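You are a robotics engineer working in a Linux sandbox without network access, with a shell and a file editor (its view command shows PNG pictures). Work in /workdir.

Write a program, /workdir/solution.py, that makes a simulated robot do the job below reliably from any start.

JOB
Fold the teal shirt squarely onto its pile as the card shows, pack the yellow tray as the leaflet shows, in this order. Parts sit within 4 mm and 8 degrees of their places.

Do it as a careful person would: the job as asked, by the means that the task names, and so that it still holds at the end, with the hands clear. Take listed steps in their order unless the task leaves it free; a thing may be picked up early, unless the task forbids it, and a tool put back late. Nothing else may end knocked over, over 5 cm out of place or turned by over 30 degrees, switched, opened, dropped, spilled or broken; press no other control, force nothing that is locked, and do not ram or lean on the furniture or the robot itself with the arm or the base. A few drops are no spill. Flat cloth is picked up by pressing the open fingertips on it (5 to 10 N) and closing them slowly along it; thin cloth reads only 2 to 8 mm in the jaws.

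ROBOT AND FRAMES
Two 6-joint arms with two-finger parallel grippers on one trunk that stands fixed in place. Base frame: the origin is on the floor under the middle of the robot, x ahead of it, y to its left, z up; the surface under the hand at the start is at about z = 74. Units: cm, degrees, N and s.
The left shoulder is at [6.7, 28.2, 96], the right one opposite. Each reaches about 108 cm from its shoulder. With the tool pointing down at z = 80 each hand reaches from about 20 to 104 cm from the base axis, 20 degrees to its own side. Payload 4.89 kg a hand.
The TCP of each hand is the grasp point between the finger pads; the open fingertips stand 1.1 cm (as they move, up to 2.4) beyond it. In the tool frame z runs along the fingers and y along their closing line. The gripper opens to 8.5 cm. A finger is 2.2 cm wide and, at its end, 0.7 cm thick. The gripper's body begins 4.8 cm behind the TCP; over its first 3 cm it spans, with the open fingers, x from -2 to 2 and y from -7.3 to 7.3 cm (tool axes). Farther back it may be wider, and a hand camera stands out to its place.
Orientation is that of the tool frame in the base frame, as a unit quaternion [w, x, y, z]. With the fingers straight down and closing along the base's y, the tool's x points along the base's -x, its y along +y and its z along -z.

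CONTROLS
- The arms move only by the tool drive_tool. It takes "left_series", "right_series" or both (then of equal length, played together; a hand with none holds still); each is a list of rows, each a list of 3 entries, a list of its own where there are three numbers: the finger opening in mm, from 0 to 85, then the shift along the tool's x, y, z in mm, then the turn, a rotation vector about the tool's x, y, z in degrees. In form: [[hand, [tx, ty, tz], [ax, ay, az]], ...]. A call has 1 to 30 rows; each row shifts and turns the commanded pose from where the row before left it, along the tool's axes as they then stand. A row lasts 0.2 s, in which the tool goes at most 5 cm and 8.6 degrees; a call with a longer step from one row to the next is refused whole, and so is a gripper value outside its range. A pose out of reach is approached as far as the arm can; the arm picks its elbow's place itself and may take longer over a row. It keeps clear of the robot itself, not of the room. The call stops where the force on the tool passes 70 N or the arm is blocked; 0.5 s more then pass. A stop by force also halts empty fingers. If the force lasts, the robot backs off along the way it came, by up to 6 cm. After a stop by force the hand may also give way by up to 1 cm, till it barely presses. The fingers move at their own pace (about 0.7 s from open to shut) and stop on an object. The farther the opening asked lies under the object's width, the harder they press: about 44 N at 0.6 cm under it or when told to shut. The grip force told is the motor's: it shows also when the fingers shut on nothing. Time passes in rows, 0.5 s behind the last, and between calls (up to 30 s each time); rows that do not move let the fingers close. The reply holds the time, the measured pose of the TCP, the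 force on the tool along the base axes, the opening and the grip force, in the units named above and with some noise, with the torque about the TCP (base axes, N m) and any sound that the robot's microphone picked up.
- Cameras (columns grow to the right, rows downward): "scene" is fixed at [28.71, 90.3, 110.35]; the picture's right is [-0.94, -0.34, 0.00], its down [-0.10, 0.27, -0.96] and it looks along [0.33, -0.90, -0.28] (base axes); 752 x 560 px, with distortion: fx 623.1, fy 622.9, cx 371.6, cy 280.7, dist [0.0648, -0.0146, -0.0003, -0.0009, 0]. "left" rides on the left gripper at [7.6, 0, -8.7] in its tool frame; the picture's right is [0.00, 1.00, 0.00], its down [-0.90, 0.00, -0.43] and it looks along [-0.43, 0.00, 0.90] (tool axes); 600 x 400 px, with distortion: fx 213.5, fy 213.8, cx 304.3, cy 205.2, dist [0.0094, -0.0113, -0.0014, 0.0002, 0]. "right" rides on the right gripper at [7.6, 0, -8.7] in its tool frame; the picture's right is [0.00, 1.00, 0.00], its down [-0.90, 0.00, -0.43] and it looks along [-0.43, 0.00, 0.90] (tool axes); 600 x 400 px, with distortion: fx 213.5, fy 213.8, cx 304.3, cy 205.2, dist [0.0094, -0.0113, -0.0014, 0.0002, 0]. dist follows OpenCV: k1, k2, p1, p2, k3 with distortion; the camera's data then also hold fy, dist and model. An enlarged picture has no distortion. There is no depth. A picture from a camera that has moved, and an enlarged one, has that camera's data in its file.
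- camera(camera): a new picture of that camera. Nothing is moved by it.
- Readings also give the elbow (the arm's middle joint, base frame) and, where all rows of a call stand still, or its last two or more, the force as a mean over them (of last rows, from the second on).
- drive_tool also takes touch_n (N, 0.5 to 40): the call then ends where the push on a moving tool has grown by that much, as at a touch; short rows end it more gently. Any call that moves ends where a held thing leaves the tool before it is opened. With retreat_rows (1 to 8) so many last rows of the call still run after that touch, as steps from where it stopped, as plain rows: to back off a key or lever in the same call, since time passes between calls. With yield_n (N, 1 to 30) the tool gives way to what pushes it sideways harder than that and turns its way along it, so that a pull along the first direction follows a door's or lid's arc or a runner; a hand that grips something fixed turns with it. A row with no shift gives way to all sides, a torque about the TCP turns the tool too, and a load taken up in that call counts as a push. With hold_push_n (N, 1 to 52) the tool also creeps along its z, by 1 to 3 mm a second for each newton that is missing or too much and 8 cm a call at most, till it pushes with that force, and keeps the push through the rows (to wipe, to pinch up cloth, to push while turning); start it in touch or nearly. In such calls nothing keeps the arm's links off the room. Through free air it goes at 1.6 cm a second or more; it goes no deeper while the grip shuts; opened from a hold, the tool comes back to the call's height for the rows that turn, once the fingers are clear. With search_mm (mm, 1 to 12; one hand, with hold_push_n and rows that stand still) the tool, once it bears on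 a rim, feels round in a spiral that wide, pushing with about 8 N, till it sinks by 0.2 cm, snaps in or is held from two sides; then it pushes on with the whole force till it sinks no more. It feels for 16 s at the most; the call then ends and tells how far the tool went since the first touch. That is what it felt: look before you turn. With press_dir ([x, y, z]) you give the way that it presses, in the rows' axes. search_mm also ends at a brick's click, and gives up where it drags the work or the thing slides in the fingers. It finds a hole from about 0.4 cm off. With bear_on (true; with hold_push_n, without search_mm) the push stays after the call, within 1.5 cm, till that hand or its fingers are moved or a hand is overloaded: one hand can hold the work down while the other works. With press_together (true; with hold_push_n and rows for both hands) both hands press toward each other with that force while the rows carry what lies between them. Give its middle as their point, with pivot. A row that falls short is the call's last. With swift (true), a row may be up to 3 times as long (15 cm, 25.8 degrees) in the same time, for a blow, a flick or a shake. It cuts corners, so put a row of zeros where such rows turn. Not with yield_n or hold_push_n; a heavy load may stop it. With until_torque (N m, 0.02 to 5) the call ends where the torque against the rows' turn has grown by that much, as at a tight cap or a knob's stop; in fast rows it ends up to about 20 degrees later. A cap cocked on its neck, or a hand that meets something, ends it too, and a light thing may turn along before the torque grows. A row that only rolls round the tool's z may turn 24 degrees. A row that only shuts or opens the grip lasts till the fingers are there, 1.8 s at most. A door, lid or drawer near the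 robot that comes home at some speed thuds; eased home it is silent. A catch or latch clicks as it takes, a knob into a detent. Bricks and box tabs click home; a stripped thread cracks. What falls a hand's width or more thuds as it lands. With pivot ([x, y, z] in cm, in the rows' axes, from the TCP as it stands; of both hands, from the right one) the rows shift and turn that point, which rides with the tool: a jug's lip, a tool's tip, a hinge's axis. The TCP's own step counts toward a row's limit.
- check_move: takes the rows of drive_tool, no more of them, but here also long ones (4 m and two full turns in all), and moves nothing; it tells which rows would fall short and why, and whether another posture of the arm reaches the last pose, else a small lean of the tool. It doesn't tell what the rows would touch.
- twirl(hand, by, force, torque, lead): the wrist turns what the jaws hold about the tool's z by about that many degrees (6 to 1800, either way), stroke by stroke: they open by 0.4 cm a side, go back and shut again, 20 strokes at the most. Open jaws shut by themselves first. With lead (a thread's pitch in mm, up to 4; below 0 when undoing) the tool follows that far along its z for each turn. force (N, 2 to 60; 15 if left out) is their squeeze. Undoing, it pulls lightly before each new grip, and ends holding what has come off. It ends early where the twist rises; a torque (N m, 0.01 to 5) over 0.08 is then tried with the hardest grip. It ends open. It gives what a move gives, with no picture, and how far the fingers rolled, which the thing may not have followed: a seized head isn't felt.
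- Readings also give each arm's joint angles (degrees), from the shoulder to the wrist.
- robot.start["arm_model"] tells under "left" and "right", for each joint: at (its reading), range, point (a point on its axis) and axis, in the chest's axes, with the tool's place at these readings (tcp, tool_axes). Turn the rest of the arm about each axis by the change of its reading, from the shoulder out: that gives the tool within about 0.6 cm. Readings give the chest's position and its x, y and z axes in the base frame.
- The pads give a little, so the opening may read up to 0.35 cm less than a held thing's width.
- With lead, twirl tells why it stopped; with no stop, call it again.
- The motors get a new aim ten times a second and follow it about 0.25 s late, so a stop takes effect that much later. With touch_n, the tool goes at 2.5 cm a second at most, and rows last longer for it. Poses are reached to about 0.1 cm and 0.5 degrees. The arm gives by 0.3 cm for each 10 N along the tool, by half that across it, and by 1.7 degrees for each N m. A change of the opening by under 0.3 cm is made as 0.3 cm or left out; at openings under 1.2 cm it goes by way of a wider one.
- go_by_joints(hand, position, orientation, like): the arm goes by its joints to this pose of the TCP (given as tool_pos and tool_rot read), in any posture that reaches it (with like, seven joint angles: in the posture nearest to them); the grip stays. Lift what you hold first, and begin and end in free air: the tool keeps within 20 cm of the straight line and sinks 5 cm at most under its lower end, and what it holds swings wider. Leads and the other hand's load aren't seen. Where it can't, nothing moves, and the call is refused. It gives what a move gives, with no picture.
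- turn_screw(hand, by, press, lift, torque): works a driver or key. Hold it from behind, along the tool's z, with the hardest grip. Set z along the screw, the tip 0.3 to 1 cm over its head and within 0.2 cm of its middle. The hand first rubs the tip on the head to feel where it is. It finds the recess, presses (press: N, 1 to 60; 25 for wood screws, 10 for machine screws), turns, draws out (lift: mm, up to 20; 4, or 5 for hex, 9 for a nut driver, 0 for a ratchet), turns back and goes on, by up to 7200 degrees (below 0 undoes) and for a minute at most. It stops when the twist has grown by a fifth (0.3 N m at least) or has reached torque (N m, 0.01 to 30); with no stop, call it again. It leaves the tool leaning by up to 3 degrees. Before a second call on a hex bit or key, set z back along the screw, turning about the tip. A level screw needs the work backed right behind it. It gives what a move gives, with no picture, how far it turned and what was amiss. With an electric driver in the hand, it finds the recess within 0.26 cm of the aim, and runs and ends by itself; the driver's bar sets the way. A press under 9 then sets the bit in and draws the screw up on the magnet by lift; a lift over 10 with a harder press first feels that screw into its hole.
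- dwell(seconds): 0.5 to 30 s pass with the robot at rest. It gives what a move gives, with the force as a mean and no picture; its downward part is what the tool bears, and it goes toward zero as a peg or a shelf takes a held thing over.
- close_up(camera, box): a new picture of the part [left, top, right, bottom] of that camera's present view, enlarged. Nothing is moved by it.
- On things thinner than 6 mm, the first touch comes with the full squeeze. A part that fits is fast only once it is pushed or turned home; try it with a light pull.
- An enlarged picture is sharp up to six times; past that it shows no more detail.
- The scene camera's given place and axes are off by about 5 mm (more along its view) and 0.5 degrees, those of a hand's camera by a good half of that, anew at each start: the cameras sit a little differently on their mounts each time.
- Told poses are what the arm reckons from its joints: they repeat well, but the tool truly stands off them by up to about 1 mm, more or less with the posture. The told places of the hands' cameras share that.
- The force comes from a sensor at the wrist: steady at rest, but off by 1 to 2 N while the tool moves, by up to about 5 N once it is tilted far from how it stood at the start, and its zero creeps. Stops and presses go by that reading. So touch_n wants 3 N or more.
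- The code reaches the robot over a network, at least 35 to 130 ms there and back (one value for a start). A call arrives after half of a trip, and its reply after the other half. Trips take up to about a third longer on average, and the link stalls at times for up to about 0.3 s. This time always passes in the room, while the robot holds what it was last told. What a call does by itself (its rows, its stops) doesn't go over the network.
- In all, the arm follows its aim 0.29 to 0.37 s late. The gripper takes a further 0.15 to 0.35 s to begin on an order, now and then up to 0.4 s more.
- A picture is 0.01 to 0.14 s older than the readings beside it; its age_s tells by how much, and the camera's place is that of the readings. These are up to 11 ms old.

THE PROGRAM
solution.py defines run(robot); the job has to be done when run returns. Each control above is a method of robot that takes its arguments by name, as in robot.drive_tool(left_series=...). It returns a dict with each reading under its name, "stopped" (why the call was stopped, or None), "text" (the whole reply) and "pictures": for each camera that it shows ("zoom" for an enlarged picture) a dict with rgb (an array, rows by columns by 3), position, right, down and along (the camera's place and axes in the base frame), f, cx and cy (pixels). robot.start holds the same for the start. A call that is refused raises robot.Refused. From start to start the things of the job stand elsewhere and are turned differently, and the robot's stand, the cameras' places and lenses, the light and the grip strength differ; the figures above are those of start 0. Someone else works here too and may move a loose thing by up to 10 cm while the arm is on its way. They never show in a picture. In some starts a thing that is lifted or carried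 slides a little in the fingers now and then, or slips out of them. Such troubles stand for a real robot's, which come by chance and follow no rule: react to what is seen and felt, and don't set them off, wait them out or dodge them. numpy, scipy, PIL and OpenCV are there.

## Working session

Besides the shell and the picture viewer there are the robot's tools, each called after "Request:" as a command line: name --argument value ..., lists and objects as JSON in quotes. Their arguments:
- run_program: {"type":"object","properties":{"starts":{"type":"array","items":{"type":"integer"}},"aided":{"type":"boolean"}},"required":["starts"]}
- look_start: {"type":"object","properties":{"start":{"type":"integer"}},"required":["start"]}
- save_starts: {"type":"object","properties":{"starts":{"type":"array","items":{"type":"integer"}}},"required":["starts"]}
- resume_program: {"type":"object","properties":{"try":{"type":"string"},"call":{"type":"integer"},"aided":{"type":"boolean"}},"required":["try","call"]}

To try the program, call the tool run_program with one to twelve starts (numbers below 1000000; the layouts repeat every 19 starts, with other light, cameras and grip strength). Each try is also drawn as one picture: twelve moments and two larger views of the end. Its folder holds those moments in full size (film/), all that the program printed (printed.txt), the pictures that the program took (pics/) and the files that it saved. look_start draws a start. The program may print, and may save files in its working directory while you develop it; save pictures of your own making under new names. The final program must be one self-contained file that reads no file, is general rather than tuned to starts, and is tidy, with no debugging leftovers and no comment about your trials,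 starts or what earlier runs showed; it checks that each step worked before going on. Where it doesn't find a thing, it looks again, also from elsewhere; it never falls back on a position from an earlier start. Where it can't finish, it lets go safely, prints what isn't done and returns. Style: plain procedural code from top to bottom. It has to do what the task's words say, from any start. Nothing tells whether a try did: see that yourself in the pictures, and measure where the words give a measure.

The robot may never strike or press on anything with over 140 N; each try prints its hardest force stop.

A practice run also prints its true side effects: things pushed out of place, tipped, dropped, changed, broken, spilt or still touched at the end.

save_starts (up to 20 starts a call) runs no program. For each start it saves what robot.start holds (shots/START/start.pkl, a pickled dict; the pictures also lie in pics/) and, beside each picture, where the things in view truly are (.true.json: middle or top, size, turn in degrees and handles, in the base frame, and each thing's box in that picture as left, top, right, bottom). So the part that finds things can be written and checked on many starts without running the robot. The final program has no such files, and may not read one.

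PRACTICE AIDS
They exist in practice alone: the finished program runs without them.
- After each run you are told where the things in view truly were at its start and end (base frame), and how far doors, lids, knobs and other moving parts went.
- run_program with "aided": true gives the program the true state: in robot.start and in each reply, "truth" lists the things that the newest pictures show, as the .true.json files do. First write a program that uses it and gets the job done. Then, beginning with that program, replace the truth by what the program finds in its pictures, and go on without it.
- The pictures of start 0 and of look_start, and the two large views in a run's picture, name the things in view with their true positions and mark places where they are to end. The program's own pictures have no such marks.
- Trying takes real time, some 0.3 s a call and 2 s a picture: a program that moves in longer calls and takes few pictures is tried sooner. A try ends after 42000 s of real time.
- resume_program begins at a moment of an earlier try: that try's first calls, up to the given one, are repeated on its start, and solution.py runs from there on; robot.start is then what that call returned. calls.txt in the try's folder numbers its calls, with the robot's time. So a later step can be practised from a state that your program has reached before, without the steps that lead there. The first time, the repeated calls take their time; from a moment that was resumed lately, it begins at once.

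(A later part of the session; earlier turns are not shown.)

```bash
cd /workdir/dev; ls -la; cat s1_core.py
```

```text
total 116
drwxr-xr-x 2 agent agent  4096 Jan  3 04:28 .
drwxr-xr-x 8 agent agent  4096 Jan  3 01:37 ..
-rw-r--r-- 1 agent agent  5277 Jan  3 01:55 base.py
-rw-r--r-- 1 agent agent  1174 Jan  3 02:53 cloth0.py
-rw-r--r-- 1 agent agent  1127 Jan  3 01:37 e1.py
-rw-r--r-- 1 agent agent  1571 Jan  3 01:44 e2.py
-rw-r--r-- 1 agent agent  2329 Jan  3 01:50 e3.py
-rw-r--r-- 1 agent agent  5084 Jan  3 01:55 e4.py
-rw-r--r-- 1 agent agent  6347 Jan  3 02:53 e5.py
-rw-r--r-- 1 agent agent  3505 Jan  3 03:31 e6.py
-rw-r--r-- 1 agent agent  5527 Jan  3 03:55 e7.py
-rw-r--r-- 1 agent agent  1532 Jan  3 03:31 fold.py
-rw-r--r-- 1 agent agent  3949 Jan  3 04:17 kin.py
-rw-r--r-- 1 agent agent  2793 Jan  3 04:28 mock.py
-rw-r--r-- 1 agent agent   634 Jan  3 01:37 mont.py
-rw-r--r-- 1 agent agent 14405 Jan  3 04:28 s1_core.py
-rw-r--r-- 1 agent agent 15978 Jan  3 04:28 s2_shirt.py
-rw-r--r-- 1 agent agent   206 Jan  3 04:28 s4_run.py
-rw-r--r-- 1 agent agent   224 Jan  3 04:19 view.py
"""Fold the teal shirt onto its pile, then pack the yellow tray.

Lengths are in cm, angles in degrees and grip openings in mm. A place on the
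table is (x, y, heading); a waypoint of a hand is (position, axes, opening).
"""
import cv2
import numpy as np
from scipy.optimize import least_squares
from scipy.spatial.transform import Rotation

TABLE = 74.0
HANDS = ('left', 'right')
SIDE = {'left': 1, 'right': -1}
UP = np.array([0.0, 0.0, 1.0])
OPEN = 85.0
ARM_SPAN = 80.6

state = {}


# ---------------------------------------------------------------- geometry

def turn(axis, degrees):
    axis = np.asarray(axis, float)
    return Rotation.from_rotvec(axis / np.linalg.norm(axis) * np.radians(degrees)).as_matrix()


def upright(yaw=0.0, lean=0.0, toward=0.0):
    """Axes of a tool that points down, rolled by yaw and leaning toward a bearing."""
    bearing = np.radians(toward)
    return turn([np.sin(bearing), -np.cos(bearing), 0], lean) @ turn(UP, yaw) @ np.diag([-1.0, 1.0, -1.0])


def point(place, u, v, z=TABLE):
    """The point u ahead of a place and v to its left, at height z."""
    return np.array([place[0], place[1], z]) + turn(UP, place[2]) @ [u, v, 0.0]


def wrap(angle, period=360.0):
    return (angle + period / 2) % period - period / 2


def finger_length(opening):
    """How far the fingertips stand beyond the TCP."""
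    return 5.715 * np.sqrt(1 - (opening / 114.3 - 0.093) ** 2) - 3.24


def tip_at(position, axes, opening=0.0):
    return np.asarray(position, float) - axes[:, 2] * finger_length(opening), axes, opening


def reaches(hand, position, axes, opening=None):
    """Whether upper arm and forearm are long enough for this pose."""
    wrist = position - axes[:, 2] * 24.2 - [6.0, 42.0 * SIDE[hand], 96.0]
    bearing = np.arctan2(wrist[1], wrist[0]) + SIDE[hand] * np.arcsin(min(1.0, 13.4 / np.hypot(*wrist[:2])))
    ahead = np.array([np.cos(bearing), np.sin(bearing), 0.0])
    link = np.cross(axes[:, 2], np.cross(UP, ahead))
    forearm_end = wrist - 10.0 * link / np.linalg.norm(link)
    return np.hypot(forearm_end @ ahead, forearm_end[2]) < ARM_SPAN


# ------------------------------------------------------------------ motion

def call(control, **arguments):
    reply = getattr(state['robot'], control)(**arguments)
    state['now'].update(reply)
    return reply


def pose(hand):
    w, x, y, z = state['now'][hand + '_tool_rot']
    return np.array(state['now'][hand + '_tool_pos'], float), Rotation.from_quat([x, y, z, w]).as_matrix()


def opening_of(hand):
    return 10.0 * state['now'][hand + '_opening']


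def rows_for(paths, step):
    """Cut the hands' paths into rows that drive_tool takes, keeping them in step."""
    here = {hand: pose(hand) + (state['grip'][hand],) for hand in paths}
    rows = {hand: [] for hand in paths}
    for index in range(max(map(len, paths.values()))):
        goals = {hand: path[min(index, len(path) - 1)] for hand, path in paths.items()}
        shifts = {hand: goals[hand][0] - here[hand][0] for hand in paths}
        turns = {hand: Rotation.from_matrix(here[hand][1].T @ goals[hand][1]).as_rotvec() for hand in paths}
        count = int(np.ceil(max([1.0] + [np.linalg.norm(shift) / step for shift in shifts.values()]
                                + [np.degrees(np.linalg.norm(vector)) / 8.5 for vector in turns.values()])))
        for hand in paths:
            _, axes, opening = here[hand]
            for row in range(count):
                current = axes @ Rotation.from_rotvec(turns[hand] * row / count).as_matrix()
                rows[hand].append([float(opening + (goals[hand][2] - opening) * (row + 1) / count),
                                   (current.T @ shifts[hand] * 10 / count).tolist(),
                                   np.degrees(turns[hand] / count).tolist()])
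        here = goals
    return rows


def drive(paths, step=4.8, **options):
    """Play the paths; returns the last reply, however it ended."""
    rows = rows_for(paths, step)
    for first in range(0, max(map(len, rows.values())), 30):
        part = {hand: series[first:first + 30] for hand, series in rows.items()}
        reply = call('drive_tool', **{hand + '_series': series for hand, series in part.items()}, **options)
        for hand, series in part.items():
            state['grip'][hand] = series[-1][0]
        if reply['stopped'] or 'out of reach' in reply['text']:
            break
    return reply


def move(paths, step=4.8, **options):
    """Play the paths, which have to end where they were meant to."""
    reply = drive(paths, step, **options)
    for hand, path in paths.items():
        position, axes = pose(hand)
        off = np.linalg.norm(position - path[-1][0])
        twist = np.degrees(Rotation.from_matrix(axes.T @ path[-1][1]).magnitude())
        if off > (2.5 if options else 1.2) or twist > 6:
            raise RuntimeError(f'the {hand} hand did not arrive ({reply["stopped"] or "out of reach"})')


def rest_pose(hand):
    return np.array([48.0, 34.0 * SIDE[hand], 100.0]), upright(), OPEN


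def withdraw(*hands):
    """Raise the empty hands and take them to their own sides."""
    paths = {}
    for hand in hands:
        position, axes = pose(hand)
        raised = np.array([position[0], position[1], max(position[2], 90.0)])
        paths[hand] = [(raised, axes, state['grip'][hand]), rest_pose(hand)]
        if not reaches(hand, raised, axes):
            paths[hand][0] = (raised + 0.15 * (rest_pose(hand)[0] - raised), axes, state['grip'][hand])
    move(paths)


# ------------------------------------------------------------------ vision

def photograph(hand):
    """A picture by a hand's camera, with the tool's pose and the opening beside it."""
    picture = call('camera', camera=hand)['pictures'][hand]
    return dict(picture, hand=hand, tool=pose(hand), opening=opening_of(hand), rgb=picture['rgb'].astype(np.float32))


def camera_of(picture, mount=None):
    """Place and axes of a picture's camera, corrected for the error of its mount."""
    if mount is None:
        mount = state['mount'][picture['hand']]
    axes = np.column_stack([picture['right'], picture['down'], picture['along']])
    return picture['position'] + axes @ mount[:3], axes @ Rotation.from_rotvec(mount[3:], degrees=True).as_matrix()


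def behind_fingers(picture, points):
    position, axes = picture['tool']
    eye = (picture['position'] - position) @ axes
    rays = (points - position) @ axes - eye
    hidden = np.zeros(points.shape[:-1], bool)
    for face in (1.5, -1.5):
        share = (face - eye[0]) / np.minimum(rays[..., 0], -1e-6)
        y, z = eye[1] + share * rays[..., 1], eye[2] + share * rays[..., 2]
        finger = (np.abs(y) > picture['opening'] / 20 - 0.6) & (z < finger_length(picture['opening']) + 0.6)
        hidden |= (share < 1) & (finger | (z < -3.0))
    return hidden


def sample(picture, image, points):
    """The image's values where the picture shows these points (a 2-D array of them); nan where it doesn't."""
    position, axes = camera_of(picture)
    local = (points - position) @ axes
    depth = np.maximum(local[..., 2], 1e-3)
    x, y = np.clip(local[..., 0] / depth, -3, 3), np.clip(local[..., 1] / depth, -3, 3)
    k1, k2, p1, p2, k3 = picture['dist']
    r2 = x * x + y * y
    gain = 1 + k1 * r2 + k2 * r2 ** 2 + k3 * r2 ** 3
    column = picture['f'] * (x * gain + 2 * p1 * x * y + p2 * (r2 + 2 * x * x)) + picture['cx']
    row = picture['fy'] * (y * gain + p1 * (r2 + 2 * y * y) + 2 * p2 * x * y) + picture['cy']
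    values = cv2.remap(image, column.astype(np.float32), row.astype(np.float32), cv2.INTER_LINEAR)
    outside = (r2 > 3.2) | (column < 2) | (row < 2) | (column > image.shape[1] - 3) | (row > image.shape[0] - 3)
    values[outside | behind_fingers(picture, points)] = np.nan
    return values


def grid(place, half_u, half_v, z, pitch):
    """A level grid of points round a place: rows run along its heading."""
    u, v = np.meshgrid(np.arange(-half_u, half_u + 1e-6, pitch), np.arange(-half_v, half_v + 1e-6, pitch), indexing='ij')
    return np.stack([u, v, np.zeros_like(u)], -1) @ turn(UP, place[2]).T + [place[0], place[1], z]


def mirrored(half):
    """A whole outline, anticlockwise, from its left half listed from the front."""
    return np.array(list(half) + [(u, -v) for u, v in half[::-1] if v], float)


def rectangle(length, width):
    return mirrored([(length / 2, width / 2), (-length / 2, width / 2)])


def along_outline(corners, pitch=0.7, margin=0.6):
    """Points on an outline, away from its corners, and the outward normals there."""
    points, normals = [], []
    for start, end in zip(corners, np.roll(corners, -1, 0)):
        length = np.linalg.norm(end - start)
        way = (end - start) / length
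        count = max(1, int((length - 2 * margin) / pitch))
        for index in range(count):
            points.append(start + way * (length / 2 + (index - (count - 1) / 2) * pitch))
            normals.append((way[1], -way[0]))
    return np.array(points), np.array(normals)


def search(pictures, masks, corners, z, area, headings, pitch=0.5, band=2.0):
    """The place in an area at which an outline covers the masks best, and how well (up to 1)."""
    points = grid(area[:2] + (0.0,), area[2], area[3], z, pitch)
    votes = sum(np.nan_to_num(sample(picture, mask.astype(np.float32) * 2 - 1, points))
                for picture, mask in zip(pictures, masks))
    votes = np.clip(votes, -1, 1)
    radius = int((np.linalg.norm(corners, axis=1).max() + band) / pitch) + 1
    best = (-1.0, None)
    for heading in headings:
        inside = np.zeros((2 * radius + 1,) * 2, np.uint8)
        polygon = (corners @ turn(UP, heading)[:2, :2].T)[:, ::-1] / pitch + radius
        cv2.fillPoly(inside, [np.round(polygon * 16).astype(np.int32)], 1, shift=4)
        rim = cv2.dilate(inside, cv2.getStructuringElement(cv2.MORPH_ELLIPSE, (2 * int(band / pitch) + 1,) * 2)) - inside
        kernel = (inside / inside.sum() - rim / rim.sum()).astype(np.float32) / 2
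        match = cv2.filter2D(votes, -1, kernel, borderType=cv2.BORDER_CONSTANT)
        peak = np.unravel_index(match.argmax(), match.shape)
        if match[peak] > best[0]:
            best = (float(match[peak]), np.array([*points[peak][:2], heading]))
    return best[1], best[0]


def edge_offsets(picture, image, points, normals, reach, contrast):
    """How far out along each normal the image falls most steeply; nan where it shows no edge."""
    steps = np.linspace(-reach, reach, 41)
    profiles = sample(picture, image, points[:, None] + normals[:, None] * steps[:, None])
    seen = np.isfinite(profiles).all(1)
    profiles = np.nan_to_num(profiles)
    fall = np.maximum(-np.gradient(cv2.GaussianBlur(profiles, (0, 1), 1.5), axis=1), 0)
    peak = fall.argmax(1)
    weights = np.maximum(fall - 0.4 * fall.max(1, keepdims=True), 0) * (np.abs(np.arange(41) - peak[:, None]) < 10)
    offsets = weights @ steps / np.maximum(weights.sum(1), 1e-9)
    clear = profiles[:, :5].mean(1) - profiles[:, -5:].mean(1) > contrast
    return np.where(seen & clear & (peak > 2) & (peak < 38), offsets, np.nan)


def placed(outline, place):
    """An outline's points and normals in the base frame."""
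    plane = turn(UP, place[2])[:, :2].T
    return outline[0] @ plane + [place[0], place[1], 0.0], outline[1] @ plane


def fit(pictures, images, outline, heights, place, reaches_out, contrast, calibrate=False):
    """Fit an upright prism's outline to the images' edges; returns its place and the share of it that fits.

    With calibrate, the error of the camera's mount is fitted too, which takes views from several sides.
    """
    hand = pictures[0]['hand']
    share = 0.0
    for reach in reaches_out:
        points, normals = placed(outline, place)
        sightings = []
        for picture, image in zip(pictures, images):
            eye, axes = camera_of(picture)
            levels = np.where(((eye - points) * normals).sum(1) > 0, heights[0], heights[1])
            lifted = points + levels[:, None] * UP
            offsets = edge_offsets(picture, image, lifted, normals, reach, contrast)
            found = np.flatnonzero(np.isfinite(offsets))
            sightings.append((picture, found, levels[found], (lifted + offsets[:, None] * normals - eye)[found] @ axes))
        if sum(len(found) for _, found, _, _ in sightings) < 10:
            return place, 0.0

        def misses(values):
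            points, normals = placed(outline, values[:3])
            mount = values[4:] if calibrate else None
            parts = []
            for picture, found, levels, rays in sightings:
                eye, axes = camera_of(picture, mount)
                rays = rays @ axes.T
                hits = eye + rays * ((levels - eye[2]) / rays[:, 2])[:, None]
                parts.append(((hits - points[found]) * normals[found]).sum(1) - values[3])
            return np.concatenate(parts + [0.01 * (values[:3] - place), 0.4 * values[3:]])

        result = least_squares(misses, np.r_[place, 0.0, state['mount'][hand] if calibrate else []],
                               loss='cauchy', f_scale=reach / 8)
        place = result.x[:3]
        fitting = np.concatenate([found for _, found, _, _ in sightings])[np.abs(result.fun[:-len(result.x)]) < reach / 2.5]
        share = len(set(fitting)) / len(points)
        if calibrate and share > 0.4:
            state['mount'][hand] = np.clip(result.x[4:], -1.2, 1.2)
    return place, share


def view_pose(hand, target, height, yaw=0.0):
    """A pose from which the hand's camera sees a spot on the table, leaning toward it where it lies far off."""
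    away = np.array([target[0] - 6.0, target[1] - 42.0 * SIDE[hand]])
    bearing = np.degrees(np.arctan2(away[1], away[0]))
    for lean in range(0, 60, 4):
        axes = upright(yaw, lean, bearing)
        eye = np.array([target[0], target[1], TABLE]) - axes @ [-0.17, 0.0, 0.985] * height
        position = eye - axes @ [7.6, 0.0, -8.7]
        if reaches(hand, position, axes):
            break
    return position, axes, OPEN


def look(hand, target, height, yaw=0.0):
    move({hand: [view_pose(hand, target, height, yaw)]})
    return photograph(hand)


def look_round(hand, target, height):
    """Pictures of a spot from three sides and at differing heights."""
    return [look(hand, target, height * factor, yaw) for yaw, factor in ((80, 1.0), (0, 0.85), (-80, 1.0))]
```

```bash
cd /workdir/dev; cat s2_shirt.py; cat s4_run.py
```

```text
# --------------------------------------------------------------- the shirt

SHIRT_HALF = [(19.9, 0.0), (20.0, 2.2), (21.3, 5.4), (15.8, 17.4), (10.7, 25.9), (1.6, 20.5), (3.0, 16.6), (-23.2, 16.6)]
SHIRT = mirrored(SHIRT_HALF)
PILE = mirrored([(9.7, 0.0), (9.9, 2.2), (10.9, 5.2), (9.0, 8.9), (-8.5, 8.9), (-10.5, 8.2), (-11.1, 3.0)])
PILE_TOP = TABLE + 4.2
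CLOTH_AREA = (72.0, -25.0, 50.0, 70.0)
HOLD_V = 6.7


def teal(picture):
    rgb = picture['rgb']
    return np.minimum(rgb[..., 1], rgb[..., 2]) - rgb[..., 0]


def teal_mask(picture):
    rgb = picture['rgb']
    return (teal(picture) > 0.3 * rgb.mean(2) + 3) & (rgb[..., 2] > 0.7 * rgb[..., 1]) & (rgb[..., 2] < 1.4 * rgb[..., 1])


def fit_cloth(pictures, outline, heights, place, reaches_out=(2.0, 1.0), calibrate=False):
    return fit(pictures, [teal(picture) for picture in pictures], outline, heights, place, reaches_out, 18, calibrate)


def find_shirt():
    """The spread shirt's place. Its outline, seen from several sides, also calibrates the right camera."""
    pictures = []
    for target in ((68.0, -10.0), (74.0, 4.0), (60.0, -24.0)):
        pictures.append(look('right', target, 54.0))
        place, match = search(pictures, map(teal_mask, pictures), SHIRT, TABLE, CLOTH_AREA, range(-24, 25, 3))
        if match < 0.6:
            continue
        pictures += look_round('right', point(place, -8.0, -8.0), 38.0)
        place, share = fit_cloth(pictures, along_outline(SHIRT), (TABLE + 0.2, TABLE + 0.3), place, (2.0, 1.2, 1.0), True)
        if share > 0.6:
            return place
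    raise RuntimeError('the spread shirt was not found')


def find_pile(near):
    """The place of the pile's top shirt, headed toward its collar."""
    for shift, height in ((0.0, 42.0), (-10.0, 52.0), (8.0, 52.0)):
        picture = look('right', (near[0], near[1] + shift), height)
        place, match = search([picture], [teal_mask(picture)], PILE, PILE_TOP - 0.7, (near[0], near[1], 26.0, 24.0),
                              range(-45, 46, 3), band=1.5)
        if match < 0.65:
            continue
        if np.hypot(place[0] - near[0], place[1] - near[1] - shift) > 4:
            picture = look('right', place, 42.0)
        place, share = fit_cloth([picture], along_outline(PILE), (TABLE + 1.0, PILE_TOP - 0.7), place)
        if share > 0.6:
            return place
    raise RuntimeError('the pile was not found')


def outer_finger_at(position, axes, opening, inward):
    """The waypoint that puts the lowest corner of the outer finger at a position."""
    across = axes[:, 1] * np.sign(axes[:, 1] @ inward)
    return tip_at(position + across * (opening / 20 + 0.7) + UP * 0.75 * abs(axes[2, 0]), axes, opening)


def pinch(grabs):
    """Pinch edges of cloth; grabs holds for each hand: point on the edge, axes, way inward, depth.

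    The inner finger rests on the cloth while the outer one sweeps the edge toward it.
    """
    approach, sweep = {}, {}
    for hand, (edge, axes, inward, depth) in grabs.items():
        width = 10 * (depth + 1.3) / np.sqrt(1 - axes[2, 1] ** 2)
        start = edge - inward * 2.0 + UP * (0.1 if abs(axes[2, 1]) > 0.15 else 0.4)
        end = start + inward * (depth + 0.4)
        approach[hand] = [outer_finger_at(start + UP * height, axes, width, inward) for height in (6.0, 2.0, 0.0)]
        sweep[hand] = [approach[hand][-1]] * 3
        sweep[hand] += [outer_finger_at(start + (end - start) * share, axes, width + (9 - width) * share, inward)
                        for share in np.linspace(0, 1, 8)[1:]]
        sweep[hand] += [sweep[hand][-1][:2] + (0.0,)] * 4
    move(approach)
    move(sweep, hold_push_n=7)
    return all(opening_of(hand) > 1.1 for hand in grabs)


def release(ways, slide=2.4):
    """Open the fingers while they slide out of the cloth, each hand along its way, and rise."""
    paths = {}
    for hand, way in ways.items():
        position, axes = pose(hand)
        paths[hand] = [(position + way * out + UP * up, axes, opening) for out, up, opening in (
            (0.0, 0.0, 10.0), (0.6, 0.1, 24.0), (1.2, 0.2, 24.0), (slide, 0.5, 24.0), (slide + 0.3, 2.5, 24.0), (0.0, 8.0, 24.0))]
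    move(paths)


def take_edges(grabs):
    """Pinch the edges, deeper if the fingers come up empty."""
    for extra in (0.0, 0.6, 1.2):
        if pinch({hand: grab[:3] + (grab[3] + extra,) for hand, grab in grabs.items()}):
            return
        release({hand: -grab[2] for hand, grab in grabs.items()})
    raise RuntimeError('the cloth could not be pinched')


def side_fold_plan(shirt, side, sleeve_hand, lean):
    """Grabs and arcs that lay one side of the shirt over its back."""
    axes = turn(UP, shirt[2]) @ upright(0.0, lean)
    inward = turn(UP, shirt[2]) @ [0.0, -side, 0.0]
    hem_hand = HANDS[sleeve_hand == 'left']
    slant = abs(axes[2, 0])
    grabs, arcs = {}, {}
    for hand, u, edge, depth, line in ((sleeve_hand, 9.8 + 1.6 * slant, 25.6, 2.8, 9.6), (hem_hand, -20.8, 16.6, 2.7, 9.3)):
        grabs[hand] = (point(shirt, u, side * edge), axes, inward, depth)
        radius = edge - depth - line
        arcs[hand] = [tip_at(point(shirt, u, side * (line + (radius + 0.3) * np.cos(np.pi * share)),
                                   TABLE + 0.3 + 1.1 * share + 0.75 * slant + 0.55 * radius * np.sin(np.pi * share)), axes)
                      for share in np.linspace(0, 1, 17)[1:]]
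    return grabs, arcs


def fold_side(shirt, side):
    """Fold one side in, the hands leaning forward no more than their reach needs."""
    near_hand, far_hand = HANDS[::side]
    for lean, sleeve_hand in sorted([(lean, hand) for lean in range(0, 45, 2) for hand in HANDS],
                                    key=lambda option: option[0] + 7 * (option[1] == far_hand)):
        grabs, arcs = side_fold_plan(shirt, side, sleeve_hand, lean)
        if all(reaches(hand, *waypoint) for hand, arc in arcs.items() for waypoint in arc + [
                tip_at(grabs[hand][0] + UP * 7, grabs[hand][1]), tip_at(arc[-1][0] + grabs[hand][2] * 2.7 + UP * 2, arc[-1][1])]):
            break
    else:
        raise RuntimeError('the sleeve is out of reach')
    hem_hand = HANDS[sleeve_hand == 'left']
    over = {hand: [tip_at(grab[0] + grab[2] + UP * 9, grab[1], 42.0)] for hand, grab in grabs.items()}
    if sleeve_hand == near_hand:
        move(over)
    else:
        move({sleeve_hand: over[sleeve_hand]})
        move({hem_hand: over[hem_hand]})
    take_edges(grabs)
    move(arcs)
    release({hand: grab[2] for hand, grab in grabs.items()})
    if sleeve_hand == far_hand:
        withdraw(hem_hand)
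        withdraw(sleeve_hand)
    else:
        withdraw(*HANDS)


def cloth_edge(picture, place, start, end, z, reach=3.5):
    """Offsets of the cloth's edge from a line in a place's frame, the cloth lying to the line's left."""
    points, normals = along_outline(np.array([start, end], float))
    points, normals = placed((points[:len(points) // 2], normals[:len(points) // 2]), place)
    offsets = edge_offsets(picture, teal(picture), points + UP * z, normals, reach, 18)
    if np.isfinite(offsets).mean() < 0.5:
        raise RuntimeError('an edge of the shirt is not where the fold should have put it')
    return float(np.nanmedian(offsets))


def check_sides(shirt, folded):
    """See that the folded sides lie along their lines; returns the shirt's place as it now lies."""
    picture = look('right', point(shirt, -2.0, 0.0), 52.0)
    points, normals = along_outline(SHIRT)
    unmoved = np.all([points[:, 1] * side < 7.5 for side in folded], 0)
    shirt, share = fit_cloth([picture], (points[unmoved], normals[unmoved]), (TABLE + 0.2, TABLE + 0.3), shirt)
    edges = {}
    for side in folded:
        edges[side] = [9.1 + cloth_edge(picture, shirt, (middle + 5 * side, 9.1 * side), (middle - 5 * side, 9.1 * side), TABLE + 0.6)
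                       for middle in (-17.0, 10.0)]
    if share < 0.4 or np.abs(np.array(list(edges.values())) - 9.1).max() > 2.5:
        raise RuntimeError('a side of the shirt did not stay folded')
    return shirt, edges


def fold_hem(shirt, middle):
    """Draw the strip within easy reach and lay its hem just below the collar; returns the fold's place."""
    drag = float(np.clip(shirt[0] - 55.0, 8.0, 21.0))
    heading = turn(UP, shirt[2])
    grabs, paths = {}, {}
    for hand in HANDS:
        v = middle + 6.2 * SIDE[hand]
        axes = heading @ upright(-90 * SIDE[hand], 12, -90 * SIDE[hand])
        grabs[hand] = (point(shirt, -23.2, v), axes, heading[:, 0], 2.9)
        paths[hand] = [tip_at(point(shirt, -20.6 - drag * share, v, TABLE + 0.5 + 2.5 * min(1, 3 * share)), axes)
                       for share in np.linspace(0, 1, 9)[1:]]
        for share in np.linspace(0, 1, 21)[2:]:
            position = point(shirt, -drag - 2.3 - 18.2 * np.cos(np.pi * share), v - middle * share,
                             TABLE + 1.9 + 0.5 * share + 11 * np.sin(np.pi * share))
            paths[hand].append(tip_at(position, turn(heading[:, 1], 20 * max(0, 2 * share - 1)) @ axes))
    move({hand: [tip_at(grab[0] + [2.0, 5.0 * SIDE[hand], 12.0], grab[1], 42.0)] for hand, grab in grabs.items()})
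    take_edges(grabs)
    move(paths)
    release({hand: heading[:, 0] for hand in HANDS}, 3.2)
    withdraw(*HANDS)
    return np.r_[point(shirt, -drag - 1.6, 0.0)[:2], shirt[2]]


def measure_packet(fold):
    """The middle of the folded packet's fold, headed toward its collar, and the packet's width and length."""
    picture = look('right', point(fold, 9.0, 0.0), 38.0)
    z = TABLE + 1.3
    for reach in (5.0, 2.0):
        left = cloth_edge(picture, fold, (8.0, 9.1), (1.5, 9.1), z, reach)
        right = cloth_edge(picture, fold, (1.5, -9.1), (8.0, -9.1), z, reach)
        near_left = cloth_edge(picture, fold, (0.0, 8.0), (0.0, 2.0), z, reach)
        near_right = cloth_edge(picture, fold, (0.0, -2.0), (0.0, -8.0), z, reach)
        fold = np.r_[point(fold, -(near_left + near_right) / 2, (left - right) / 2)[:2],
                     fold[2] + np.degrees((near_left - near_right) / 10.0)]
    length = 22.8 + cloth_edge(picture, fold, (21.4, -3.0), (21.4, 3.0), TABLE + 0.5)
    width = 18.2 + left + right
    if abs(width - 18.0) > 2.5 or abs(length - 22.5) > 3.0:
        raise RuntimeError('the folded shirt has not the size of those on its pile')
    return fold, width, length


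def holding(middle, heading, tilts, leans):
    """Waypoints of both hands on the corners of the fold. The left hand has the packet's right corner."""
    waypoints = {}
    for hand, tilt, lean in zip(HANDS, tilts, leans):
        axes = turn(UP, heading) @ turn([0, -1, 0], tilt) @ turn([SIDE[hand], 0, 0], lean) @ upright(90.0)
        waypoints[hand] = tip_at(middle - turn(UP, heading)[:, 1] * HOLD_V * SIDE[hand], axes)
    return waypoints


def through(stations, pitch=3.6):
    """Paths of both hands through stations (x, y, z, heading, two tilts, two leans)."""
    paths = {hand: [] for hand in HANDS}
    for start, end in zip(stations, stations[1:]):
        start, end = np.array(start, float), np.array(end, float)
        swing = np.hypot(end[3] - start[3], np.abs(end[4:6] - start[4:6]).max())
        count = int(np.ceil(max(np.linalg.norm(end[:3] - start[:3]) / pitch, swing / 8.0)))
        for share in np.linspace(0, 1, count + 1)[1:]:
            station = start + (end - start) * share
            for hand, waypoint in holding(station[:3], station[3], station[4:6], station[6:]).items():
                paths[hand].append(waypoint)
    return paths


def laying_stations(pile, lean):
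    """Stations that touch the hanging packet's collar down on the pile's and lay it toward the robot."""
    stations = []
    for share in np.linspace(0, 1, 12):
        position = point(pile, 10.2 - 20.4 * share, 0.0, PILE_TOP + 1.8 + 20.0 * (1 - share) ** 0.85 * (1 + 0.25 * share))
        stations.append([*position, pile[2] - 180, -58 + 28 * share, -40 + 10 * share, lean + (12 - lean) * 0.5 * share, 12])
    return stations


def laying_lean(pile):
    """The least lean with which the left hand reaches over the whole pile, or None."""
    for lean in range(12, 37, 4):
        if all(reaches('left', *waypoint) for waypoint in through([laying_stations(pile, lean)[0][:2] + [PILE_TOP + 24]
                                                                   + laying_stations(pile, lean)[0][3:]] + laying_stations(pile, lean))['left']):
            return lean
    return None


def slide_pile(pile, shift):
    """Push the pile sideways by its lowest shirt, with the tips of the open right hand."""
    side = np.sign(shift)
    axes = turn(UP, pile[2]) @ upright(-90 * side, 28, 90 * side)
    way = np.array([0.0, side, 0.0])
    contact = np.array([pile[0], pile[1], TABLE + 1.0]) - way * (8.9 + 1.0) / np.cos(np.radians(pile[2]))
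    move({'right': [tip_at(contact - way * 3.5 + UP * 14, axes, OPEN), tip_at(contact - way * 3.0, axes, OPEN)]})
    move({'right': [tip_at(contact + way * abs(shift), axes, OPEN)]}, step=1.0)
    move({'right': [tip_at(contact + way * (abs(shift) - 3.0), axes, OPEN), tip_at(contact + way * (abs(shift) - 4.0) + UP * 14, axes, OPEN)]})


def take_packet(fold):
    """Pinch the corners of the fold with crossed hands, so that a half turn uncrosses them."""
    inward = turn(UP, fold[2])[:, 0]
    corners = holding(point(fold, 0.0, 0.0), fold[2], (27, 27), (12, 12))
    grabs = {hand: (point(fold, 0.0, -HOLD_V * SIDE[hand]), corners[hand][1], inward, 2.8) for hand in HANDS}
    move({'right': [tip_at(grabs['right'][0] + UP * 10, grabs['right'][1], 45.0)]})
    take_edges({'right': grabs['right']})
    move({'right': [holding(point(fold, 2.4, 0.0, TABLE + 1.6), fold[2], (tilt, tilt), (12, 12))['right']
                    for tilt in np.linspace(27, -28, 8)]})
    move({'left': [tip_at(point(fold, -8.0, 16.0, TABLE + 9), grabs['left'][1], 45.0),
                   tip_at(point(fold, -6.0, -HOLD_V, TABLE + 7), grabs['left'][1], 45.0)]})
    take_edges({'left': grabs['left']})


def turn_over(fold, pile):
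    """Lift the packet by its fold, give it a half turn and lay it front up on the pile."""
    lean = laying_lean(pile)
    laying = laying_stations(pile, lean)
    hanging = PILE_TOP + 23.5
    start = point(fold, 2.5, 0.0)
    clear = np.array([min(start[0], 56.0), min(start[1], -2.0)])
    end = np.array(laying[0][:2])
    headings = np.interp([0.25, 0.5, 0.75], [0, 1], [fold[2], laying[0][3]])
    move(through([[*start[:2], TABLE + 1.0, fold[2], 27, -28, 12, 12],
                  [*start[:2], TABLE + 12, fold[2], 45, -25, 12, 12],
                  [*clear, TABLE + 23, fold[2] - 6, 56, -20, 12, 12],
                  [*clear, hanging - 2, headings[0], 35, -15, 12, 12],
                  [*(clear + 0.2 * (end - clear)), hanging, headings[1], 8, -15, 12, 12],
                  [*(clear + 0.6 * (end - clear)), hanging, headings[2], -25, -25, (12 + lean) / 2, 12],
                  [*end, hanging] + laying[0][3:]] + laying))
    held = all(opening_of(hand) > 1.1 for hand in HANDS)
    release({hand: -turn(UP, pile[2])[:, 0] for hand in HANDS}, 3.6)
    withdraw('left')
    return held


def do_shirt():
    shirt = find_shirt()
    home = pile = find_pile(point(shirt, -10.0, -38.0))
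    withdraw(*HANDS)
    fold_side(shirt, 1)
    shirt, _ = check_sides(shirt, [1])
    withdraw('right')
    fold_side(shirt, -1)
    shirt, edges = check_sides(shirt, [1, -1])
    withdraw('right')
    fold = fold_hem(shirt, (edges[1][0] - edges[-1][0]) / 2)
    home = pile = find_pile(pile)
    while laying_lean(pile) is None:
        shift = next(shift for shift in np.arange(1.0, 30.0) if laying_lean(pile + [0, shift - 1.0, 0]) is not None)
        slide_pile(pile, shift)
        pile = find_pile(pile + [0, shift, 0])
    fold, width, length = measure_packet(fold)
    take_packet(fold)
    turn_over(fold, pile)
    look('right', pile, 40.0)
    if pile[1] - home[1] > 0.5:
        slide_pile(pile, home[1] - pile[1])
        look('right', home, 40.0)


def run(robot):
    state.update(robot=robot, now=dict(robot.start), grip={hand: OPEN for hand in HANDS},
                 mount={hand: np.zeros(6) for hand in HANDS})
    withdraw(*HANDS)
    do_shirt()
```

```bash
cd /workdir/dev; cat mock.py; cat kin.py; cat view.py; cat mont.py
```

```text
"""kinematic dry run of the shirt steps"""
import sys; sys.path.insert(0,'/workdir/dev')
import kin, numpy as np, inspect
from scipy.spatial.transform import Rotation as Rot
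G={}
exec(''.join(open('/workdir/dev/'+f).read() for f in sys.argv[1].split(',')),G)
class Robot:
    def __init__(s):
        s.p={'left':np.array([57.8,31.2,102.8]),'right':np.array([53.5,-16.8,100.2])}; s.R={h:kin.frame() for h in s.p}; s.t=0; s.w={}; s.q={h:None for h in s.p}
        s.start=s.reply()
    def reply(s):
        r=dict(stopped=None,text='')
        for h in s.p:
            x,y,z,w=Rot.from_matrix(s.R[h]).as_quat(); r[h+'_tool_pos']=s.p[h].copy(); r[h+'_tool_rot']=[w,x,y,z]; r[h+'_opening']=0.4
        return r
    def drive_tool(s,left_series=None,right_series=None,**k):
        ser={h:v for h,v in (('left',left_series),('right',right_series)) if v}
        name=[f.function for f in inspect.stack()[1:] if f.function not in ('call','drive','move')][:2]
        for i in range(len(next(iter(ser.values())))):
            for h,v in ser.items():
                assert np.linalg.norm(v[i][1])<=50 and np.linalg.norm(v[i][2])<=8.6
                s.p[h]=s.p[h]+s.R[h]@np.array(v[i][1])/10; s.R[h]=s.R[h]@Rot.from_rotvec(v[i][2],degrees=True).as_matrix()
            a,A=kin.acaps('left',s.p['left'],s.R['left']); b,B=kin.acaps('right',s.p['right'],s.R['right']); g=kin.agap(A,B)
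            w=s.w.setdefault('<'.join(name),[(99,),0,0,0]); w[0]=min(w[0],g); w[1]=max(w[1],a); w[2]=max(w[2],b); w[3]+=.2; s.t+=.2
        s.t+=.6
        return s.reply()
PI=dict(kin.PILES); PI[2]=(67,-38,0); PI[9]=(65,-42,0)
SH={0:(62.4,-15),1:(77.4,-10),2:(77.4,0),3:(67.4,5),4:(77.4,-15),5:(82.4,-15),6:(77.4,5),7:(67.4,-10),8:(77.4,0),9:(75.2,-4.1),10:(82.4,-5),11:(75.2,6.5),12:(67.4,0),13:(62.4,0),14:(77.4,-5),15:(67.4,-10),16:(82.4,-5),17:(79.7,-9.3),18:(72.4,-15)}
for n in map(int,sys.argv[2:]):
    r=Robot(); G['photograph']=lambda h:None
    def find_shirt():
        p=np.r_[SH[n],0.]; G['look']('right',(68,-10),54); G['look_round']('right',G['point'](p,-8,-8),38); return p
    pile=[np.array(PI[n],float)]; sp=G.setdefault('sp',G['slide_pile']); info=[]
    def find_pile(near): G['look']('right',pile[0],42); return pile[0]
    def slide(p,s): sp(p,s); pile[0]=p+[0,s,0]; info.append(round(float(s),1))
    def check_sides(s,f): G['look']('right',G['point'](s,-2,0),52); return s,{1:[9,9],-1:[9,9]}
    def measure(f): G['look']('right',G['point'](f,9,0),38); return f,18,23
    G.update(find_shirt=find_shirt,find_pile=find_pile,slide_pile=slide,check_sides=check_sides,measure_packet=measure)
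    G['run'](r)
    print(n,'t',round(r.t),'shift',info,'hang',round(r.w['turn_over<do_shirt'][3],1),{k:(w[0],round(w[1],1),round(w[2],1)) for k,w in r.w.items() if w[0][0]<3.5 or max(w[1:3])>80.9})
from base import *
from scipy.optimize import least_squares
M=pickle.load(open('/workdir/shots/0/start.pkl','rb'))['arm_model']
def fk(h,q):
    m=M[h]; R=np.eye(3); t=np.array([0,0,96.]); pts=[]; axes=[]
    for i in range(7):
        p=np.array(m['point'][i]); a=np.array(m['axis'][i])
        pts.append(R@p+t); axes.append(R@a)
        if i==2: continue
        Ri=turn(a,q[i]-m['at'][i]); t=t+R@(p-Ri@p); R=R@Ri
    return R@np.array(m['tcp'])+t, R@np.array(m['tool_axes']).T, pts, axes
def ik(h,p,R,q0=None):
    m=M[h]; q0=np.array(m['at'] if q0 is None else q0,float); idx=[0,1,3,4,5,6]
    lo=np.array(m['range'])[idx,0]; hi=np.array(m['range'])[idx,1]
    def f(x):
        q=np.zeros(7); q[idx]=x; a,B,_,_=fk(h,q)
        return np.r_[a-p, 20*Rot.from_matrix(B.T@R).as_rotvec()]
    r=least_squares(f,np.clip(q0[idx],lo+.1,hi-.1),bounds=(lo,hi),xtol=1e-5,ftol=1e-5)
    q=np.zeros(7); q[idx]=r.x
    return q,np.linalg.norm(r.fun)
def caps(h,q):
    p,R,pts,ax=fk(h,q)
    w=p-R[:,2]*24.2
    e=pts[3]; w1=pts[4]; w2=pts[5]
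    return [(e,w1,5.0),(w1,w2,4.8),(w2,w,4.8),(w,p-R[:,2]*9,4.6),(p-R[:,2]*7+R[:,1]*4,p-R[:,2]*7-R[:,1]*4,2.5),(p-R[:,2]*8,p+R[:,2]*1,1.6),(p+R@[7.6,0,-8.7],p+R@[4,0,-12],2.2),(pts[1],e+(pts[1]-pts[0]),6.0),(p+R@[-5,0,-11],p+R@[0,0,-11],1.8)]
def gap(qa,qb):
    A,B=caps('left',qa),caps('right',qb); t=np.linspace(0,1,25)[:,None]; best=(99,)
    for i,(a,b,r) in enumerate(A):
        for j,(c,d,s) in enumerate(B):
            D=np.linalg.norm((a+(b-a)*t)[:,None]-(c+(d-c)*t)[None],axis=2).min()-r-s
            best=min(best,(round(D,1),i,j))
    return best
LAY=[(62.4,-15),(77.4,-10),(77.4,0),(67.4,5),(77.4,-15),(82.4,-15),(77.4,5),(67.4,-10),(75.2,-4.1),(82.4,-5),(75.2,6.5),(67.4,0),(62.4,0),(79.7,-9.3),(72.4,-15)]
BASE={'left':np.array([6,42.]),'right':np.array([6,-42.])}
def aik(h,p,R):
    """analytic joints: returns (q0,span,q4,q5,q6-ish)"""
    sg=1 if h=='left' else -1
    W=p-R[:,2]*24.2; d=W[:2]-BASE[h]; D=np.linalg.norm(d)
    hd=np.arctan2(d[1],d[0])+sg*np.arcsin(min(1,13.4/D))
    e=np.array([np.cos(hd),np.sin(hd),0]); n=np.array([-e[1],e[0],0])
    a=np.cross(R[:,2],n); a/=np.linalg.norm(a)
    w1=W-10*a-np.r_[BASE[h],96]
    return np.hypot(w1@e,w1[2])
PILES={0:(52.5,-58.6,12),1:(67,-51,-4),3:(61,-32,3),4:(66,-56,0),5:(71.5,-52,-4),6:(69,-32,-3),7:(56,-50.6,-5),8:(67.7,-39,3),10:(74.8,-43.6,-19),11:(65,-27,-1),12:(56.6,-36.4,-3),13:(53.6,-36,23),14:(66.8,-41,7),15:(59,-54,-4),16:(74,-40.6,-6),17:(71.6,-51.4,9),18:(64,-53.7,10)}

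from builtins import print
def at(tip,R): return np.array(tip,float)-R[:,2]*2.35,R
def hand(theta,tilt,lean,side):
    return turn([0,0,1],theta)@turn([0,1,0],-tilt)@turn([1,0,0],-side*lean)@frame(90)
def acaps(h,p,R):
    sg=1 if h=='left' else -1
    W=p-R[:,2]*24.2; d=W[:2]-BASE[h]; D=np.linalg.norm(d)
    hd=np.arctan2(d[1],d[0])+sg*np.arcsin(min(1,13.4/D))
    e=np.array([np.cos(hd),np.sin(hd),0]); n=np.array([-e[1],e[0],0])
    a=np.cross(R[:,2],n); a/=np.linalg.norm(a)
    B=np.r_[BASE[h],96]; w2=W-10*a; u=(w2-B)@e; z=w2[2]-96; span=np.hypot(u,z)
    al=np.arctan2(z,u)+np.arccos(np.clip((42.5**2+span**2-39.2**2)/(2*42.5*span),-1,1))
    E=B+42.5*(np.cos(al)*e+[0,0,np.sin(al)]); w1=B+u*e+[0,0,z]
    return span,[(E,w1,4.6),(w1,w2-sg*n*1.5,4.6),(w2,W+a*1.5,4.6),(W-R[:,2]*1.5,p-R[:,2]*9,4.4),(p-R[:,2]*7+R[:,1]*4,p-R[:,2]*7-R[:,1]*4,2.5),(p-R[:,2]*8,p+R[:,2]*1,1.6),(p+R@[7.6,0,-8.7],p+R@[4,0,-12],2.2),(B-sg*n*13.8,E-sg*n*13.8,6.0),(p+R@[-5,0,-11],p+R@[0,0,-11],1.8)]
T=np.linspace(0,1,21)[None,:,None]
def agap(A,B):
    P=np.array([c[0] for c in A])[:,None]*(1-T)+np.array([c[1] for c in A])[:,None]*T
    Q=np.array([c[0] for c in B])[:,None]*(1-T)+np.array([c[1] for c in B])[:,None]*T
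    D=np.linalg.norm(P[:,None,:,None]-Q[None,:,None,:],axis=-1).min((2,3))-np.array([c[2] for c in A])[:,None]-np.array([c[2] for c in B])[None]
    i=np.unravel_index(D.argmin(),D.shape)
    return round(float(D.min()),1),int(i[0]),int(i[1])
import json, cv2, numpy as np
def load(png):
    j=json.load(open(png[:-4]+'.json'))
    pic={k:(np.array(v) if isinstance(v,list) else v) for k,v in j.items()}
    pic['rgb']=cv2.imread(png)[:,:,::-1].copy()
    return pic
import sys,cv2,glob,numpy as np,os
# mont.py out cols width files...
out,cols,w=sys.argv[1],int(sys.argv[2]),int(sys.argv[3])
ims=[]
for f in sys.argv[4:]:
    im=cv2.imread(f); im=cv2.resize(im,(w,int(im.shape[0]*w/im.shape[1])),interpolation=cv2.INTER_AREA)
    t=f.split('/'); t=(t[-2].split('_')[-1] if len(t)>1 else '')+' '+t[-1][:-4]
    cv2.putText(im,t,(4,16),0,.5,(0,0,255),1,cv2.LINE_AA); ims.append(im)
h=max(i.shape[0] for i in ims)
ims=[np.pad(i,((0,h-i.shape[0]),(0,0),(0,0))) for i in ims]
while len(ims)%cols: ims.append(ims[0]*0)
cv2.imwrite(out,np.vstack([np.hstack(ims[k:k+cols]) for k in range(0,len(ims),cols)]))
```

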